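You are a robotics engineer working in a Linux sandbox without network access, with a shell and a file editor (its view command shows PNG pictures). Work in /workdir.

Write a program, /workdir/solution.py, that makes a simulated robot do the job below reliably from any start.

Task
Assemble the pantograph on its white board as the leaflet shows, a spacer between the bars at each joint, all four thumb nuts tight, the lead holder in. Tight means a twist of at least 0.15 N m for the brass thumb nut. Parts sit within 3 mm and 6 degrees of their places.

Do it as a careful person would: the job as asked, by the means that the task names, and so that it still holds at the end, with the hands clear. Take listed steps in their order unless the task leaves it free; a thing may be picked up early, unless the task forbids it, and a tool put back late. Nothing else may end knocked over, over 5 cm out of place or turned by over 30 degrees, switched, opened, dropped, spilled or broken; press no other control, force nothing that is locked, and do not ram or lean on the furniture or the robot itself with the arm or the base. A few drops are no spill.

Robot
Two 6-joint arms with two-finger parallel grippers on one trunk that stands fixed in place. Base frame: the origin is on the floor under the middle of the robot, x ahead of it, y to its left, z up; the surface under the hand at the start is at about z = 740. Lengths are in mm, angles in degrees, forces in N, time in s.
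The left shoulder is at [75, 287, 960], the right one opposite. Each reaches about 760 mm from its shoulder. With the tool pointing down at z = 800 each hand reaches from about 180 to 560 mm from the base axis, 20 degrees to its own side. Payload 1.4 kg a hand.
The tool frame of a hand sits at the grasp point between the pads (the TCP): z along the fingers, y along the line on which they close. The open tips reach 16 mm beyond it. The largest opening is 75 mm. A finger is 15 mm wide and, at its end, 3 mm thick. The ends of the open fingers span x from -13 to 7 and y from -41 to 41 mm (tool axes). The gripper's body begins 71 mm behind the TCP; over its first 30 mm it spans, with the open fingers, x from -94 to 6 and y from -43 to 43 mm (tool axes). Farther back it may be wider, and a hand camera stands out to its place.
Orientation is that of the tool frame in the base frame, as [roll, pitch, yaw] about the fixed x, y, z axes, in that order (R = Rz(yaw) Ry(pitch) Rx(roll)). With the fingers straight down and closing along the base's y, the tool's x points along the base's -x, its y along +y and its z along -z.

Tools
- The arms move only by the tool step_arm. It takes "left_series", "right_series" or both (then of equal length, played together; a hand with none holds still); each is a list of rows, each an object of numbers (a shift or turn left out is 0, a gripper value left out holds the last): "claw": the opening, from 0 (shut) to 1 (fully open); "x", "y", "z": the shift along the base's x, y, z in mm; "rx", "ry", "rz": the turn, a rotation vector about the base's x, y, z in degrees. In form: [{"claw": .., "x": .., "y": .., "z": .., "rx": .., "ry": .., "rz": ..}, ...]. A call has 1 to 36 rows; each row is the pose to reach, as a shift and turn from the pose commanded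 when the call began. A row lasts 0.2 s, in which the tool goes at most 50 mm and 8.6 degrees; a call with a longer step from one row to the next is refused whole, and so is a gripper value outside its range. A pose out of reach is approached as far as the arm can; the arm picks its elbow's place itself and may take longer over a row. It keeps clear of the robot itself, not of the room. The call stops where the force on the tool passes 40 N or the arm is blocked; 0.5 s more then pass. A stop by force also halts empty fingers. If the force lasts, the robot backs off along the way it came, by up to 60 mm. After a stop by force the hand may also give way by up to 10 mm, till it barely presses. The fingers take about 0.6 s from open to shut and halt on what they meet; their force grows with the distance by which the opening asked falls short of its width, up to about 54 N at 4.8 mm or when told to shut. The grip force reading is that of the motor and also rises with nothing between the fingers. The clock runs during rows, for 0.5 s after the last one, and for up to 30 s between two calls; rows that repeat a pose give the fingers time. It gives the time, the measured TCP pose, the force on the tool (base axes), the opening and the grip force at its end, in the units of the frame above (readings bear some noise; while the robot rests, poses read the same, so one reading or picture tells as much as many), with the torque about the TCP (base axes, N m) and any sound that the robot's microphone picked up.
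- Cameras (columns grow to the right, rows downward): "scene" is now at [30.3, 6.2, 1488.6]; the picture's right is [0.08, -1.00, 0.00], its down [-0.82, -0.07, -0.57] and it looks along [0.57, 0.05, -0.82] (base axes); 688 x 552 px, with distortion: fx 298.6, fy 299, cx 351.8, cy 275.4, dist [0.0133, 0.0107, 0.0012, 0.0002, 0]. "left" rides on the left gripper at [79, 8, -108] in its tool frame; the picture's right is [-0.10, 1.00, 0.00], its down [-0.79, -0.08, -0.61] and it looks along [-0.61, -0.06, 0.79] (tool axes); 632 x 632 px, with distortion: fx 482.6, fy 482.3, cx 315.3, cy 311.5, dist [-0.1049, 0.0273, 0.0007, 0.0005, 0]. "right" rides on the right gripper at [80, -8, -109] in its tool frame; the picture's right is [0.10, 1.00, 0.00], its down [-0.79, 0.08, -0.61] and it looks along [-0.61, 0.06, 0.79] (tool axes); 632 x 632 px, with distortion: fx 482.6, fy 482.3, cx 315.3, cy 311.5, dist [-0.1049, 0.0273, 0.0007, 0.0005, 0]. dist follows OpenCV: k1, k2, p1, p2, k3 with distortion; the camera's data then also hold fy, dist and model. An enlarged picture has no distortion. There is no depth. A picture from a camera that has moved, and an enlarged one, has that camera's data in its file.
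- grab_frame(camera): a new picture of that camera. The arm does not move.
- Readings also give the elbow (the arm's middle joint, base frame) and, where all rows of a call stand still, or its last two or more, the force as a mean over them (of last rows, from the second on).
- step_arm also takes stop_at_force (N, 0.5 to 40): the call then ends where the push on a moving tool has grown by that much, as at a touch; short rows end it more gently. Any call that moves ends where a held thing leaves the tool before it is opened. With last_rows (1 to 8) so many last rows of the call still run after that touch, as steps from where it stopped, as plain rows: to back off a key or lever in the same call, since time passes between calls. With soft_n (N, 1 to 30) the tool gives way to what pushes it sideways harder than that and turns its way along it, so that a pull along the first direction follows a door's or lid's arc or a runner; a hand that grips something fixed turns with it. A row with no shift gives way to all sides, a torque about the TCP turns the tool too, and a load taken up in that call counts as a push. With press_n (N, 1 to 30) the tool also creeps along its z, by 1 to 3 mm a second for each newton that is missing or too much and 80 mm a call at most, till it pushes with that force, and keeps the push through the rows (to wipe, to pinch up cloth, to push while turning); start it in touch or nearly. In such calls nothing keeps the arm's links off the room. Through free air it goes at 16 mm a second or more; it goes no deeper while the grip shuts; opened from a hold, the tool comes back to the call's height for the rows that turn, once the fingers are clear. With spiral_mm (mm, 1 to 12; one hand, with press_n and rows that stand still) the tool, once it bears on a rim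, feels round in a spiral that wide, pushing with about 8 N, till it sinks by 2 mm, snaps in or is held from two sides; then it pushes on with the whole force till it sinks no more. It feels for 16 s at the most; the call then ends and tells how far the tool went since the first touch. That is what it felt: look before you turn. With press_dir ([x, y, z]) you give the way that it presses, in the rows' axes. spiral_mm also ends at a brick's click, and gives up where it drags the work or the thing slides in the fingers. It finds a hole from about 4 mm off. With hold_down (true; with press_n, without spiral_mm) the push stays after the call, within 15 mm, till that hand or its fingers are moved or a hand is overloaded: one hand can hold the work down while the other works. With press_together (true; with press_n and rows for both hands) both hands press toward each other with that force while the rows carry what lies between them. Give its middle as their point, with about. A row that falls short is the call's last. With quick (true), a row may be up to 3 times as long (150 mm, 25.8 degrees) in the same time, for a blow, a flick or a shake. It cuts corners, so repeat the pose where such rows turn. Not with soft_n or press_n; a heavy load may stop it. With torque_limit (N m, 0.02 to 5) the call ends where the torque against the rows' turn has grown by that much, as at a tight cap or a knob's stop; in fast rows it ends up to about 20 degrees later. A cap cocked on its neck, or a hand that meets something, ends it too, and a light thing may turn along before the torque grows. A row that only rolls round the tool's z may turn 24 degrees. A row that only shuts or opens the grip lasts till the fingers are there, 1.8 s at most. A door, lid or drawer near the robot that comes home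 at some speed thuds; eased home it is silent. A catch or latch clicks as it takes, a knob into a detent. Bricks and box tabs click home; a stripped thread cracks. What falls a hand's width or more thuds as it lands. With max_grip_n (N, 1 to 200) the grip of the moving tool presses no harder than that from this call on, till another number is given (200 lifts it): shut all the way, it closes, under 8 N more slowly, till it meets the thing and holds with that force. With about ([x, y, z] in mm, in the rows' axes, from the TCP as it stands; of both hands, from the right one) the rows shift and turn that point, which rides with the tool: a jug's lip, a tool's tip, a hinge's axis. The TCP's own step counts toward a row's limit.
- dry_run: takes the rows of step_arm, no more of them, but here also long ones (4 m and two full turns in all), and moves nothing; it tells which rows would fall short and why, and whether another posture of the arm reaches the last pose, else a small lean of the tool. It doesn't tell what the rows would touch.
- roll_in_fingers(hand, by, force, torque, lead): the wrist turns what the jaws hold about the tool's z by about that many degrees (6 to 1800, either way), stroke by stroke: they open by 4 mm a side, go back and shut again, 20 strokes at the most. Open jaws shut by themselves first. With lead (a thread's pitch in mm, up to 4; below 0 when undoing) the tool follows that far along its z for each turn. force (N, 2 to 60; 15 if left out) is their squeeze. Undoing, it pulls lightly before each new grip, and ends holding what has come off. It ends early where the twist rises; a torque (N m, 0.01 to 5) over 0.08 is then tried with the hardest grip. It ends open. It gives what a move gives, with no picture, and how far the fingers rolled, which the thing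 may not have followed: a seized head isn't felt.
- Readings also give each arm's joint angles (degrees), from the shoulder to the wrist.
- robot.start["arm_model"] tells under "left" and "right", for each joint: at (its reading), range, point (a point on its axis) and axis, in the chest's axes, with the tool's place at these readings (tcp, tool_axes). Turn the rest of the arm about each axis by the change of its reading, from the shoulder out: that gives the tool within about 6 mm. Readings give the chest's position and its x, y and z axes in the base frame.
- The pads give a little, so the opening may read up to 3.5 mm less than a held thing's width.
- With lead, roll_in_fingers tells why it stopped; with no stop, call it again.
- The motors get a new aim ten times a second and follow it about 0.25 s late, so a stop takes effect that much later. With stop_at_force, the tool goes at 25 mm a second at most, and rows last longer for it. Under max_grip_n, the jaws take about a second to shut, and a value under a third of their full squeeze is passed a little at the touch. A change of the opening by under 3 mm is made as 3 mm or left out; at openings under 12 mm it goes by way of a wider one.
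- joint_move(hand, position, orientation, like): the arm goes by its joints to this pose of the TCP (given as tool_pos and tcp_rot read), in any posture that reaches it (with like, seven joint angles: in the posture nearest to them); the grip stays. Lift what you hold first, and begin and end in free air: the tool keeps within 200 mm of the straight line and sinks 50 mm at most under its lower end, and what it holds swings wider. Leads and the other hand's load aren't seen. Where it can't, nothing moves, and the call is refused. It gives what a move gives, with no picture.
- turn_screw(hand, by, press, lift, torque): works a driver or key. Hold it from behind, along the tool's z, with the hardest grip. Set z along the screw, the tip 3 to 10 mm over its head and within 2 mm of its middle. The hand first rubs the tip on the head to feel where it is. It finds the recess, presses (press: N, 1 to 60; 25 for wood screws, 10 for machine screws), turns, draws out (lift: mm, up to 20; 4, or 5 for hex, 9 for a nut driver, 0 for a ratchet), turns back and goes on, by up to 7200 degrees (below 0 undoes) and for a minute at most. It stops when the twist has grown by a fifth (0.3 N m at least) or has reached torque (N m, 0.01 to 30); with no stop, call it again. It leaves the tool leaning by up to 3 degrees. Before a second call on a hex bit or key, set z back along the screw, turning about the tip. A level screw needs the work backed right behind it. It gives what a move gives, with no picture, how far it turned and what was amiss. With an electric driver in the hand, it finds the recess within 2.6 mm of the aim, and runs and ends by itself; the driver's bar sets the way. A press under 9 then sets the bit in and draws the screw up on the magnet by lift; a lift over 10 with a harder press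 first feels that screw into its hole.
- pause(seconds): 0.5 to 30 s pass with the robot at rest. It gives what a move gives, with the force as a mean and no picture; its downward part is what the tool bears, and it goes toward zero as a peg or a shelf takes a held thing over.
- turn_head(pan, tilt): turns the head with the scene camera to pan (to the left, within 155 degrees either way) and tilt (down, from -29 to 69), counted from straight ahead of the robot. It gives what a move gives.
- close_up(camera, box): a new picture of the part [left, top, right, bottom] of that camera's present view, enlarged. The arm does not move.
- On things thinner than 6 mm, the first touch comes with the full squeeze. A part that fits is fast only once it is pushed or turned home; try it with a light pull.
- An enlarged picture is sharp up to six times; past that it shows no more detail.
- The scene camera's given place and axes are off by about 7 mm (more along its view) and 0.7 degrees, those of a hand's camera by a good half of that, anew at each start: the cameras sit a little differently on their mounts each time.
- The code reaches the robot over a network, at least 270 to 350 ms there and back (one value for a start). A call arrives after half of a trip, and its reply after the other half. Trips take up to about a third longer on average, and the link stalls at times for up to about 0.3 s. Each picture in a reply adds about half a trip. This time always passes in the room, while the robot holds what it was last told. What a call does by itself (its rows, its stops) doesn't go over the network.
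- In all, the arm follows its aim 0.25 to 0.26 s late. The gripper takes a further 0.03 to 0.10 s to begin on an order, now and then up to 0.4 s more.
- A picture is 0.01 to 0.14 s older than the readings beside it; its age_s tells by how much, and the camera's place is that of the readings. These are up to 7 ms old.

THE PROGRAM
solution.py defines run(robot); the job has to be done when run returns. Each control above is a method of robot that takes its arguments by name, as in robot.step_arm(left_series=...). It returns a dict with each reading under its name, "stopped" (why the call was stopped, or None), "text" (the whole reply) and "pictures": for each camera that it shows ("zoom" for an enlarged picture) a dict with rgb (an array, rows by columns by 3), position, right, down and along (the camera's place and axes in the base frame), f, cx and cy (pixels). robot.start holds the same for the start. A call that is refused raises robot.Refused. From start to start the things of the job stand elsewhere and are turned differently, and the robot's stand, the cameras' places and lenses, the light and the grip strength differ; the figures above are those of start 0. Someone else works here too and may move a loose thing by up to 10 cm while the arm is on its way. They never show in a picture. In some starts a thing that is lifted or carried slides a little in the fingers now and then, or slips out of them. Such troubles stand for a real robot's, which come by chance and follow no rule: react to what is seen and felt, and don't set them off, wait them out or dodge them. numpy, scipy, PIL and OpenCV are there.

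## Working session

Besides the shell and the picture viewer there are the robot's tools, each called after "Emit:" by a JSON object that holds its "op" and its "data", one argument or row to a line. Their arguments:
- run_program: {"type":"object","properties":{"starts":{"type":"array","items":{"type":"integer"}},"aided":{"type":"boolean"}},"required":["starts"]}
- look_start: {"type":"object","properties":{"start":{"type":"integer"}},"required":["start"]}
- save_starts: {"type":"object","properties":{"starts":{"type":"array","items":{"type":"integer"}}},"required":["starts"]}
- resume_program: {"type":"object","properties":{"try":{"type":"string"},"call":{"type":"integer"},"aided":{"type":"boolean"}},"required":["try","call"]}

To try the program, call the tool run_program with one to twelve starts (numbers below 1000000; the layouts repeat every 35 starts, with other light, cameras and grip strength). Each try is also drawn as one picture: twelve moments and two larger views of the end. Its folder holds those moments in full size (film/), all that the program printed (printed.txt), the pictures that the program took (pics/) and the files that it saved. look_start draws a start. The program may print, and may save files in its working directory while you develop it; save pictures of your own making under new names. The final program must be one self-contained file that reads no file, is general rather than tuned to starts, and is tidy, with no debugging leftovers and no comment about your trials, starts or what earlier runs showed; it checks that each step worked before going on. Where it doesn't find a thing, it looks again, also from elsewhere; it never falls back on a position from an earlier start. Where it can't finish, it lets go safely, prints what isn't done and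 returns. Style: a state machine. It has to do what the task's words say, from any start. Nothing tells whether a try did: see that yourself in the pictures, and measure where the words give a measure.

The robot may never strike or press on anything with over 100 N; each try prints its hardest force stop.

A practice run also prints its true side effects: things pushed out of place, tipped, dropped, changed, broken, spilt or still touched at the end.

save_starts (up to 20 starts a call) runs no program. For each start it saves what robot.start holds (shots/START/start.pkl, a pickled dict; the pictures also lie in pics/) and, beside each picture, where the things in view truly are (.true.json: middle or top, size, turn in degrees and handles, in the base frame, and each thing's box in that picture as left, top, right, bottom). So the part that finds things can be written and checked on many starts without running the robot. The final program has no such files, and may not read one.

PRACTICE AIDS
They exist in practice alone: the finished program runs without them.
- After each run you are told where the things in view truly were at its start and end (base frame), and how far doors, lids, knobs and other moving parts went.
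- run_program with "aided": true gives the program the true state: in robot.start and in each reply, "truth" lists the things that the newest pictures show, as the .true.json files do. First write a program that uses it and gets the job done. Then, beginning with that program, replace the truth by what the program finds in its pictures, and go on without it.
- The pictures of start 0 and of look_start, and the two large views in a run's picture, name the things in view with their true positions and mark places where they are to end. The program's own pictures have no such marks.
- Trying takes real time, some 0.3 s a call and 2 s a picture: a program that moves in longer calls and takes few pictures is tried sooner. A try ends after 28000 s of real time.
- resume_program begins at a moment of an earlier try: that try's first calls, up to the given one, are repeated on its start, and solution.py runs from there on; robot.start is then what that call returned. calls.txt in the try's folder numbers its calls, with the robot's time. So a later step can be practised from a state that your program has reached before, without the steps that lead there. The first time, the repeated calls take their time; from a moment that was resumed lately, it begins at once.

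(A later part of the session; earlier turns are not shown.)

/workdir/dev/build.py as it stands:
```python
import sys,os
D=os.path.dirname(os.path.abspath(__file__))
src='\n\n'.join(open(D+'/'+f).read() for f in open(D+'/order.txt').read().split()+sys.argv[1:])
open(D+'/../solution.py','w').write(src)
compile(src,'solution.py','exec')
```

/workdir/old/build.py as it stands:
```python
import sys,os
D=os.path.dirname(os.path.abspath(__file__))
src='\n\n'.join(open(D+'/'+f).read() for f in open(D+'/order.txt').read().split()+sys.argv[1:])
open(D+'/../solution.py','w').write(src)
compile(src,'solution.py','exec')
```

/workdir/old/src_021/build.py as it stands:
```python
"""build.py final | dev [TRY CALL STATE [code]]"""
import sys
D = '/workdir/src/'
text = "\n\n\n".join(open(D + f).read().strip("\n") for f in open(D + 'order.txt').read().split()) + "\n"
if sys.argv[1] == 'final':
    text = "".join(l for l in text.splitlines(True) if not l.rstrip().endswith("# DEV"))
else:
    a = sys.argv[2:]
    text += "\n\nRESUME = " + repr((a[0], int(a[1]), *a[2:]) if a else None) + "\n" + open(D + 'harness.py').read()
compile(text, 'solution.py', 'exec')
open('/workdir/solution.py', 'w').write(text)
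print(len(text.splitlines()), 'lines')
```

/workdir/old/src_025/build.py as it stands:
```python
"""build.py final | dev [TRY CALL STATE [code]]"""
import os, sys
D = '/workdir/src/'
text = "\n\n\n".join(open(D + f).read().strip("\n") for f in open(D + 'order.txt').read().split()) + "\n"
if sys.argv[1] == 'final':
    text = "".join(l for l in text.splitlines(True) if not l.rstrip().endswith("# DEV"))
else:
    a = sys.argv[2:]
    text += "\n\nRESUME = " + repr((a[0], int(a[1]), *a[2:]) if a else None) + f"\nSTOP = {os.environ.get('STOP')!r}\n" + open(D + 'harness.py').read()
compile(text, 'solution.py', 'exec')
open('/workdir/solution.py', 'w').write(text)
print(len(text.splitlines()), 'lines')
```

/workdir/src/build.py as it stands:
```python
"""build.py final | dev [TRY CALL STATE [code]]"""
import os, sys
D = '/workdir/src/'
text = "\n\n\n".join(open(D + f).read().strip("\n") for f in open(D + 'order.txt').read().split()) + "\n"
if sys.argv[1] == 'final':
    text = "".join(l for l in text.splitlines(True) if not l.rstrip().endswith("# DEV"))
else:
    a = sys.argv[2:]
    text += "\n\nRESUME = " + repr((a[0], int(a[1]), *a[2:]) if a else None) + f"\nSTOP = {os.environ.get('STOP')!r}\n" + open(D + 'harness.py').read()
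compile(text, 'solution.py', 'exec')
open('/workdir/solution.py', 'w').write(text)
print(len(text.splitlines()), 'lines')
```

```bash
cd /workdir; cat /tmp/j1.txt /tmp/j2.txt | cut -c1-420 | grep -v "^0 \|^14 \|^27 \|^11 \|^13 \|^25 \|^9 \|^6 \|^4 \|^23 "; for s in 83 70 96; do echo == $s; grep "seen thumb\|TROUBLE" runs/026_start$s/log.txt | cut -c1-200; done; cut -c1-230 runs/026_start83/log.txt | grep -v "seen "
```

```text
16 sim 1380 cpu 38 gre0R10w20m31>10 red1R28w6m36>28 bla2R40w6m47>40 bla1R35w6m46>35 bla1R29w20m31>40 lon0L20w22m68>20 sho0L20w22m64>20 spa2R40w20m55>40 spa2R35w20m57>35 spa1R20w20m67>20 spa1R10w20m49>10 sho0L10w22m50>10 lon5L10w22m44>10+ lon1R10w22m54>10 thu2R40w25m44>40/r72p48m23 thu1R35w25m44>35/l128p28m25 thu0R20w25m51>20/r128p20m17 thu0R10w25m58>10/r192p10m21 lea1R28w12m30>28
17 sim 1310 cpu 59 gre1R12w14m13>12 red7R44w6m21>46+ red1R28w6m33>28 bla1L35w6m37>35 bla4R52w6m66>52 bla10L20w47m37>20+ bla4L38w6m10>52 lon0L0w22m36>0 sho0L0w22m35>0 spa1L10w20m35>10 spa1L20w20m39>20 spa1L28w20m35>28 spa1R28w20m54>28 sho0L10w22m42>10 lon5L10w22m32>10+ lon0L0w22m45>0+ lon0L10w22m44>10 thu0L10w25m50>10/l192p10m20 thu0L0w25m32>0/l192p0m26 thu0L20w25m43>20/l192p0m26 thu1L28w25m38>28/l208p12m27 lea1R20w12
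18 sim 1369 cpu 44 gre0R10w20m43>10 red0R20w6m51>20 bla3R48w6m54>48 bla1R40w6m63>40 bla13R44w47m21>44+ bla4R44w6m52>46 lon0L10w22m52>10 sho0L10w22m52>10 spa2L40w20m25>40 spa2R40w20m54>40 spa1R28w20m63>28 spa1R20w20m67>20 sho0L10w22m47>10 lon5L10w22m43>10+ lon1R20w22m64>20 thu1L35w25m44>35/l80p44m24 thu1L40w25m30>40/l200p10m15 thu1R28w25m43>28/r104p28m20 thu0R20w25m47>20/r208p10m11 lea1R28w12m35>28
21 sim 1279 cpu 48 gre0R0w20m36>0 red0R20w6m61>20 bla2R44w6m54>44 bla2R40w6m25>40 bla13R35w6m24!s16r0>35+ bla6L44w6m55!s0r0>46+ bla0L10w6m34!s0r0>10 lon0L0w22m40>0 sho0L0w22m39>0 spa1L28w20m41>28 spa2L35w20m34>35 spa1R20w20m62>20 spa1R20w20m59>20 sho0L0w22m34>0 lon2L0w22m14>0 thu0L20w25m49>20/l120p28m28 thu1L28w25m39>28/l192p0m26 thu0R20w25m43>20/l192p10m21 thu0R20w25m39>20/r208p10m11 lea0R20w12m33>20
1 sim 1219 cpu 52 gre0R1w20m32>0 red0R10w6m40>10 bla0L20w6m54>20 bla1L28w6m19>28 bla6L34w20m56>38+ bla0L10w6m42>10 lon0L0w22m49>0 sho0L1w22m47>0 spa1L20w20m32>20 spa1L28w20m25>28 spa1R20w20m48>20 spa1R10w20m56>10 sho0L1w22m43>0 lon1L1w22m24>0 thu0L20w25m47>20/l136p20m20 thu0L20w25m31>20/l192p0m26 thu0R20w25m32>20/r200p10m12 thu0R10w25m33>10/r200p10m17 lea0R10w12m30>10
3 sim 1272 cpu 40 gre0R10w20m45>10 red1R35w6m53>35 bla1L20w6m46>20 bla2L41w20m21>32 bla1R35w6m65>35 lon0L10w22m48>10 sho0L10w22m47>10 spa1L28w20m47>28 spa1L28w20m26>28 spa2R35w20m60>35 spa2R35w20m57>35 sho0L10w22m39>10 lon6L10w22m37>10+ lon1L10w22m11>10 thu1L28w25m65>28/l104p28m23 thu0L20w25m38>20/l200p0m21 thu1L28w25m33>28/l184p10m24 thu1R35w25m41>35/l192p0m27 lea1R28w12m30>28
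5 sim 1266 cpu 46 gre0R10w20m38>10 red0R10w6m50>10 bla2R40w6m26>40 bla2L42w20m42>32 bla7L46w20m45>32+ bla0L20w6m33>20 lon0L0w22m44>0 sho0L10w22m56>10 spa2L35w20m36>35 spa2R35w20m49>35 spa1R20w20m58>20 spa1R10w20m58>10 sho0L0w22m38>0 lon1L0w22m30>0 thu1L28w25m45>28/l96p28m19 thu1L35w25m36>35/l200p0m21 thu0R20w25m40>20/r200p10m12 thu0R10w25m40>10/r192p10m21 lea0R20w12m42>20
7 sim 1263 cpu 50 gre0R1w14m37>0 red0R20w6m52>20 bla0L10w6m40>10 bla1L35w6m40>35 bla11R28w20m38>28+ bla6L44w6m30>46+ bla0L0w6m52>0 lon0L0w22m47>0 sho0L1w22m47>0 spa1L0w20m35>0 spa1L0w20m28>0 spa1L20w20m36>20 spa1R20w20m48>20 sho0L1w22m39>0 lon2L10w22m30>10 thu0L0w25m45>0/l200p0m21 thu0L0w25m37>0/l192p0m27 thu0L10w25m23>10/l192p0m27 thu1R20w25m32>20/l208p12m29 lea0R10w12m29>10
== 83
[8 9s]   seen thumb nut 0.91 [ 440.3 -245.6  757.5] 0.1 -0.04 False
[8 9s]   seen thumb nut 0.91 [ 454.3 -135.6  757.5] 0.08 0.11 False
[8 9s]   seen thumb nut 0.91 [440.3 -80.6 757.5] 0.09 0.27 False
[8 9s]   seen thumb nut 0.9 [ 440.3 -190.6  757.5] 0.11 0.05 False
== 70
[8 9s]   seen thumb nut 0.92 [ 439.9 -136.5  757.5] 0.09 0.36 False
[8 9s]   seen thumb nut 0.92 [ 427.7 -183.5  757.5] 0.1 0.08 False
[8 9s]   seen thumb nut 0.92 [ 439.3 -301.7  757.5] 0.12 0.05 False
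[8 9s]   seen thumb nut 0.92 [ 439.5 -246.6  757.5] 0.11 0.15 False
== 96
[8 8s]   seen thumb nut 0.93 [ 369.7 -284.5  757.5] 0.04 0.13 False
[8 8s]   seen thumb nut 0.93 [ 367.4 -229.7  757.5] 0.05 0.14 False
[8 8s]   seen thumb nut 0.93 [ 370.6 -185.6  757.5] 0.09 0.14 False
[8 8s]   seen thumb nut 0.92 [ 362.8 -119.9  757.5] 0.05 -0.09 False
[0 0s] {'OPENBLAS_NUM_THREADS': '1', 'OMP_NUM_THREADS': '1'} 2
[0 0s] == SURVEY real 0 cpu 2
[5 9s] board 0.89 959 [ 1.  -0.6 -4.  -0.3  0.3 -0.2]
[6 9s] mat 0.8 726 [-1.8 -2.  -0.  -0.   0.   0. ]
[7 9s] mat 0.94 450 [-1.8 -0.9 -0.   0.   0.  -0.1]
[8 9s] == CALIBRATE real 56 cpu 16
[13 36s] left mount [-0.9  1.7 -0.1 -0.1 -0.  -0.2] 0.81 300
[15 38s]     search 4.0 0.91 [ 3.6 14.   0.8 -1.8 -1.7  0.9]
[15 38s] left sight [-9.  -5.7 -6.1  1.   1.5  2. ] [0.5 0.5 0.4 0.2 0.2 0.1] 0.91 648
[17 46s]     search 2.0 0.92 [ 0.7 -0.3  0.7 -0.1  0.1  0.3]
[17 46s] left sight [-0.2 -0.3  0.8 -0.3  0.1  0.1] [0.4 0.5 0.4 0.2 0.2 0.1] 0.92 688
[19 51s]     search 2.0 0.95 [-1.8 -1.  -0.8  0.2 -0.   0.1]
[19 51s] left sight [ 2.  -0.4 -0.2 -0.2 -0.   0.1] [0.4 0.3 0.4 0.2 0.3 0.1] 0.95 393
[21 56s]     search 2.0 0.96 [ 1.7  0.1 -0.9 -0.1  0.  -0.1]
[21 56s] left sight [ 0.1 -1.8 -0.3  0.1  0.  -0.1] [0.6 0.4 0.5 0.2 0.2 0.3] 0.96 755
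[23 60s]     search 2.0 0.96 [ 0.7  1.1  0.2 -0.2 -0.1 -0.3]
[23 60s] left sight [-1.  -0.3 -0.4  0.3 -0.1 -0. ] [0.4 0.5 0.7 0.2 0.2 0.2] 0.96 750
[25 64s]     search 2.0 0.97 [-0.8  0.6  0.6  0.1 -0.   0.1]
[25 64s] left sight [-1.   0.7 -0.3 -0.1 -0.1  0.1] [0.4 0.3 0.4 0.1 0.2 0.2] 0.97 699
[27 69s]     search 2.0 0.93 [ 0.1  1.   0.6  0.2  0.  -0.3]
[27 69s] left sight [-0.7 -1.1 -0.6  0.3  0.1 -0.2] [0.4 0.5 0.4 0.2 0.2 0.2] 0.93 648
[29 76s]     search 2.0 0.9 [ 0.1  1.6  1.3 -0.1 -0.   0.2]
[29 76s] left sight [-0.2  2.  -0.1  0.1  0.1  0.1] [0.4 0.3 0.3 0.3 0.2 0.2] 0.9 482
[31 81s]     search 2.0 0.94 [ 1.1 -1.1 -1.3 -0.2 -0.  -0.3]
[31 81s] left sight [ 1.9 -1.2  0.3  0.2  0.2 -0.2] [0.6 0.3 0.3 0.2 0.3 0.1] 0.94 679
[33 86s]     search 2.0 0.8 [ 0.2 -2.  -0.1  0.3 -0.1 -0.2]
[33 86s] left sight [ 1.1 -0.3  0.6  0.3 -0.3 -0.1] [0.6 0.7 0.6 0.4 0.4 0.1] 0.8 922
[35 90s]     search 2.0 0.87 [ 0.6  0.7  1.8  0.   0.  -0. ]
[35 90s] left sight [-1.4 -1.3  0.3  0.2  0.  -0.1] [0.6 0.7 0.5 0.3 0.3 0.2] 0.81 1276
[35 90s] left error [-2.5 -5.4 -1.9 -0.  -0.6 -0.3  0.3 -0.4 -0.2  1.2  1.2  2.1  0.   0.1  0.1  0.4  0.3  0.   0.8  0.5 -0.3 -0.1  0.1 -0.1] {'scene': array([143. , 140. , 127.3]), 'left': array([119., 116., 101.])}
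[41 108s] right mount [ 4.  -3.3 -3.4 -0.   0.2 -0.2] 0.8 300
[43 110s]     search 4.0 0.9 [ 8.  41.5  8.2 -5.6 -1.2 -0.7]
[43 110s] right sight [ -5.9 -22.8 -17.5  -3.2   4.8   0.6] [0.4 0.4 0.7 0.2 0.2 0.1] 0.9 756
[45 117s]     search 2.0 0.94 [-0.5  2.2  4.1 -0.3  0.  -0.3]
[45 117s] right sight [-0.9 -4.4 -0.2 -0.3  0.3 -0.1] [0.5 0.9 0.8 0.3 0.2 0.2] 0.94 777
[47 122s]     search 2.0 0.89 [-1.3  0.  -0.1 -0.3 -0.2 -0.1]
[47 122s] right sight [0.3 0.8 0.5 0.1 0.3 0.1] [0.3 0.6 0.5 0.2 0.1 0.2] 0.89 611
[49 126s]     search 2.0 0.92 [-3.1 -0.2  1.9  0.2 -0.1 -0.1]
[49 126s] right sight [-3.4  0.6 -0.2  0.2 -0.1  0.1] [0.3 0.3 0.4 0.1 0.1 0.2] 0.92 940
[51 130s]     search 2.0 0.9 [-1.3  1.6  1.4 -0.1 -0.3  0.1]
[51 130s] right sight [-1.8  0.1 -0.8 -0.   0.1  0.3] [0.6 0.4 0.4 0.1 0.2 0.2] 0.9 714
[53 135s]     search 2.0 0.88 [-2.2 -0.4 -0.3  0.1 -0.1  0. ]
[53 135s] right sight [-1.8  0.9 -0.1  0.1 -0.   0.1] [0.4 0.5 0.4 0.1 0.1 0.2] 0.88 757
[55 138s]     search 2.0 0.86 [-3.  -0.6 -0.2  0.  -0.1 -0.1]
[55 138s] right sight [-2.7 -0.6  0.3 -0.   0.2  0. ] [0.6 0.4 0.5 0.1 0.2 0.2] 0.86 595
[57 146s]     search 2.0 0.99 [-0.2 -0.6 -1.5 -0.1  0.1 -0.1]
[57 146s] right sight [ 1.7 -0.4  0.2  0.1  0.  -0.1] [0.4 0.5 0.5 0.3 0.2 0.2] 0.99 548
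[59 150s]     search 2.0 0.93 [-1.8  1.5  2.6  0.1  0.1  0.3]
[59 150s] right sight [-3.7 -0.  -0.2 -0.2 -0.3  0.1] [0.3 0.4 0.7 0.2 0.2 0.1] 0.93 423
[61 154s]     search 2.0 0.85 [ 0.  -3.3 -1.1  0.3  0.3  0.3]
[61 154s] right sight [ 2.4  1.6  0.5 -0.2 -0.4  0.1] [1.2 0.6 0.6 0.3 0.7 0.1] 0.85 612
[63 158s]     search 2.0 0.82 [-1.7 -0.6  0.  -0.  -0.1 -0. ]
[63 158s] right sight [0.1 1.5 0.5 0.1 0.  0. ] [0.7 0.4 0.7 0.2 0.3 0.2] 0.82 446
[63 158s] right error [  9.8 -10.9  -0.3   0.4  -1.6  -0.1  -0.1   1.3  -0.1   4.2  -0.9  -0.5   0.    0.1   0.1   0.3   0.5   0.   -0.1   1.8  -1.1   0.    0.1  -0.2] {'scene': array([143. , 140. , 127.3]), 'left': array([119., 1
[66 165s] board 0.89 959 [-1.7 -1.6 -0.  -0.   0.  -0.2]
[66 165s] == CHOOSE real 273 cpu 46
[66 165s] == FETCH real 274 cpu 46
[66 165s] FETCH green pencil socket in the pencil pocket right cost 0.5 at [ 580.2 -214.6  763. ] lean 20.09 width 14 skew 0 slack 0.0 roll -0.0 margin 41.31
[66 165s]   viewpoint 0.0 0.0 0.0 507 507 517
[68 172s]     search 1.0 0.87 [-1.2 -1.  -1.   0.1 -0.  -0.2]
[68 172s] loose green pencil socket [-1.2 -1.  -1.   0.1 -0.  -0.2] 0.87 507 truth [588.0, -209.0, 769.0] tilt 0 yaw 146.0 d [-1.1 -0.7 -0.5] mytilt 0.2
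[70 176s]    settle [-0.2 -0.   1.4 -0.1  0.   0. ]
[72 179s] gripped 12.8 [-0.3  0.2  0.6 -0.1  0.   0. ]
[74 181s]     search 1.0 0.8 [ 0.3  0.2  0.4  0.1  0.1 -0.1]
[74 181s] load green pencil socket [ 0.3  0.2  0.4  0.1  0.1 -0.1] 0.8 413 truth [586.0, -208.0, 825.0] tilt 1 yaw 146.0 d [ 0.1 -1.7 -0.8] mytilt 0.3
[74 181s] == CARRY real 293 cpu 47
[74 181s] CARRY True [477.1  17.1 764. ] lean 20.14
[76 185s]     search 1.0 0.8 [-0.1  0.   0.2  0.   0.1  0. ]
[76 185s] load green pencil socket [-0.1  0.   0.2  0.   0.1  0. ] 0.8 412 truth [486.0, 23.0, 825.0] tilt 0 yaw 179.0 d [-1.4  0.5 -0.1] mytilt 0.1
[76 185s] == INSERT real 301 cpu 47
[77 185s]     search 1.0 0.89 [-2.1  0.4  0.3  0.  -0.   0.1]
[77 185s] board [-2.1  0.4  0.3  0.  -0.   0.1] 0.89 598
[77 185s]   line (0, 0) 6.0 [[1.7, 0.1, 45.1], [1.7, 0.1, 45.1]] [-0.1  0.1 -0.4]
[79 189s]     search 1.0 0.9 [ 0.3 -2.  -0.2 -0.   0.  -0.2]
[79 189s] board [ 0.3 -2.  -0.2 -0.   0.  -0.2] 0.9 524
[79 189s]   line (0, 0) 6.0 [[0.4, 1.5, 2.0], [0.4, 1.5, 2.0]] [-0.1  0.1  0.1]
[81 192s]     search 1.0 0.89 [ 0.3 -0.3  0.1  0.   0.  -0. ]
[81 192s] board [ 0.3 -0.3  0.1  0.   0.  -0. ] 0.89 500
[81 192s]   line (0, 0) 6.0 [[-1.1, -0.1, -0.6], [-1.1, -0.1, -0.6]] [-0.2  0.2  0.3]
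[83 194s]     search 1.0 0.9 [-0.1 -0.  -0.1 -0.   0.  -0. ]
[83 194s] board [-0.1 -0.  -0.1 -0.   0.  -0. ] 0.9 533
[83 194s]   line (0, 0) 6.0 [[0.7, 1.5, 1.6], [0.7, 1.5, 1.6]] [ 0.2 -0.3  0.2]
[85 197s]     search 1.0 0.9 [ 0.2  0.  -0.2 -0.   0.   0. ]
[85 197s] board [ 0.2  0.  -0.2 -0.   0.   0. ] 0.9 511
[85 197s]   line (0, 0) 6.0 [[0.1, 0.0, 0.4], [0.1, 0.0, 0.4]] [ 0.1  0.1 -0. ]
[86 200s]   step 0.0 over 0.02 off [-0.3 -0.2  0.   0.3  0.1  0. ] F[-1.2, -1.7, 0.2] T[0.03, 0.0, 0.0] gap 12.8
[87 201s]   pressed [-0.5  0.1 -1.   0.3  0.2  0. ] F[-0.6, -0.4, 3.6] T[-0.07, 0.04, 0.0] gap 12.8
[90 205s] == CHECK real 336 cpu 49
[90 205s] STOPPED
[90 205s] END ['red tracer pivot in the tracer pocket', 'black pivot in the top pocket', 'black pivot in the left pocket', 'black pivot in the right pocket', 'long brown bar from anchor to top', 'short pale bar from tracer to righ
```

```bash
cd /workdir; for s in 84 97 70 86 96; do echo == $s; grep " sight \|TROUBLE" runs/026_start$s/log.txt | awk '{printf "%s ", $(NF-1)}'; echo; grep "loose\|viewpoint\|gripped\|pressed" runs/026_start$s/log.txt | cut -c1-170; done; python3 src/build.py dev
```

```text
== 84
0.78 0.84 0.84 0.87 0.84 0.91 0.87 0.83 0.77 0.76 0.83 0.9 0.98 0.9 0.96 0.96 0.89 0.93 0.95 0.94 0.84 0.84 
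[66 162s]   viewpoint 0.0 0.0 0.0 444 444 517
[68 170s] loose green pencil socket [ 0.6  0.7 -0.6  0.1  0.  -2.2] 0.81 460 truth [603.0, -140.0, 769.0] tilt 0 yaw 130.0 d [-0.4 -0.5 -0.1] mytilt 0.1
[71 176s] gripped 12.5 [ 0.  -0.6  1.   0.1 -0.1  0.1]
[82 194s]   pressed [ 1.3  0.2 -1.2  0.1 -0.4  0.2] F[-2.0, -0.9, 3.2] T[-0.01, 0.06, -0.03] gap 12.4
== 97
0.87 0.93 0.89 0.94 0.94 0.95 0.94 0.88 0.79 0.84 0.84 0.82 0.89 0.82 0.81 0.9 0.85 0.81 0.88 0.79 0.79 0.81 
[66 166s]   viewpoint 0.0 0.0 0.0 422 422 522
[68 173s] loose green pencil socket [ 1.2  0.4 -1.2  0.  -0.   1. ] 0.73 422 truth [508.0, -327.0, 769.0] tilt 0 yaw 158.0 d [ 1.7  1.1 -0.7] mytilt 0.1
[72 180s] gripped 19.4 [-0.6 -0.1 -0.2  0.  -0.   0. ]
[85 200s]   pressed [-1.5  2.5 -1.1 -0.1  0.3  0.2] F[1.9, 3.0, 4.4] T[0.02, 0.0, 0.04] gap 19.4
== 70
0.86 0.87 0.93 0.92 0.96 0.93 0.93 0.91 0.94 0.85 0.84 0.85 0.9 0.88 0.88 0.92 0.81 0.87 0.96 0.92 0.83 0.84 
[66 159s]   viewpoint 0.0 -30.0 0.0 250 425 517
[68 166s] loose green pencil socket [ 1.3  1.6 -1.4  0.1 -0.  -1.5] 0.8 425 truth [654.0, -296.0, 769.0] tilt 0 yaw -69.0 d [ 4.4  2.7 -0.9] mytilt 0.2
[72 173s] gripped 12.6 [ 1.1 -0.3  0.8 -0.1 -0.3 -0.3]
[93 204s]   pressed [-0.9  2.7 -0.6  0.1 -0.2  0.3] F[0.1, -0.5, 1.3] T[-0.05, -0.01, -0.06] gap 12.6
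== 86
0.92 0.96 0.89 0.98 0.97 0.96 0.93 0.9 0.86 0.8 0.83 0.88 0.94 0.89 0.91 0.94 0.94 0.84 0.95 0.81 0.81 0.75 
[66 168s]   viewpoint 0.0 0.0 0.0 507 507 522
[68 175s] loose green pencil socket [ 1.2  2.3 -1.1  0.1  0.1 -0.7] 0.86 507 truth [548.0, -355.0, 769.0] tilt 0 yaw 51.0 d [ 0.4  2.5 -0.5] mytilt 0.2
[71 180s] gripped 12.4 [-0.4 -0.4  0.9 -0.1  0.1 -0. ]
[88 207s]   pressed [ 0.3 -0.5 -1.1 -0.1  0.2 -0.1] F[1.3, 0.9, 1.9] T[-0.06, -0.05, -0.03] gap 12.4
== 96
0.84 0.9 0.95 0.93 0.92 0.92 0.94 0.88 0.83 0.83 0.83 0.85 0.91 0.89 0.85 0.98 0.86 0.83 0.91 0.86 0.78 0.84 
[66 164s]   viewpoint 0.0 0.0 0.0 423 423 521
[68 173s] loose green pencil socket [ 0.7  0.6 -0.6  0.1  0.1  2.3] 0.87 423 truth [549.0, -173.0, 769.0] tilt 0 yaw 13.0 d [ 0.5  0.9 -0.1] mytilt 0.2
[72 179s] gripped 19.4 [ 0.2  0.3 -0.7 -0.1  0.   0.2]
[81 194s]   pressed [-0.1  2.6  0.3  0.1 -0.2 -0.2] F[-1.2, 0.6, 2.3] T[-0.01, 0.01, -0.01] gap 19.4
2130 lines
```

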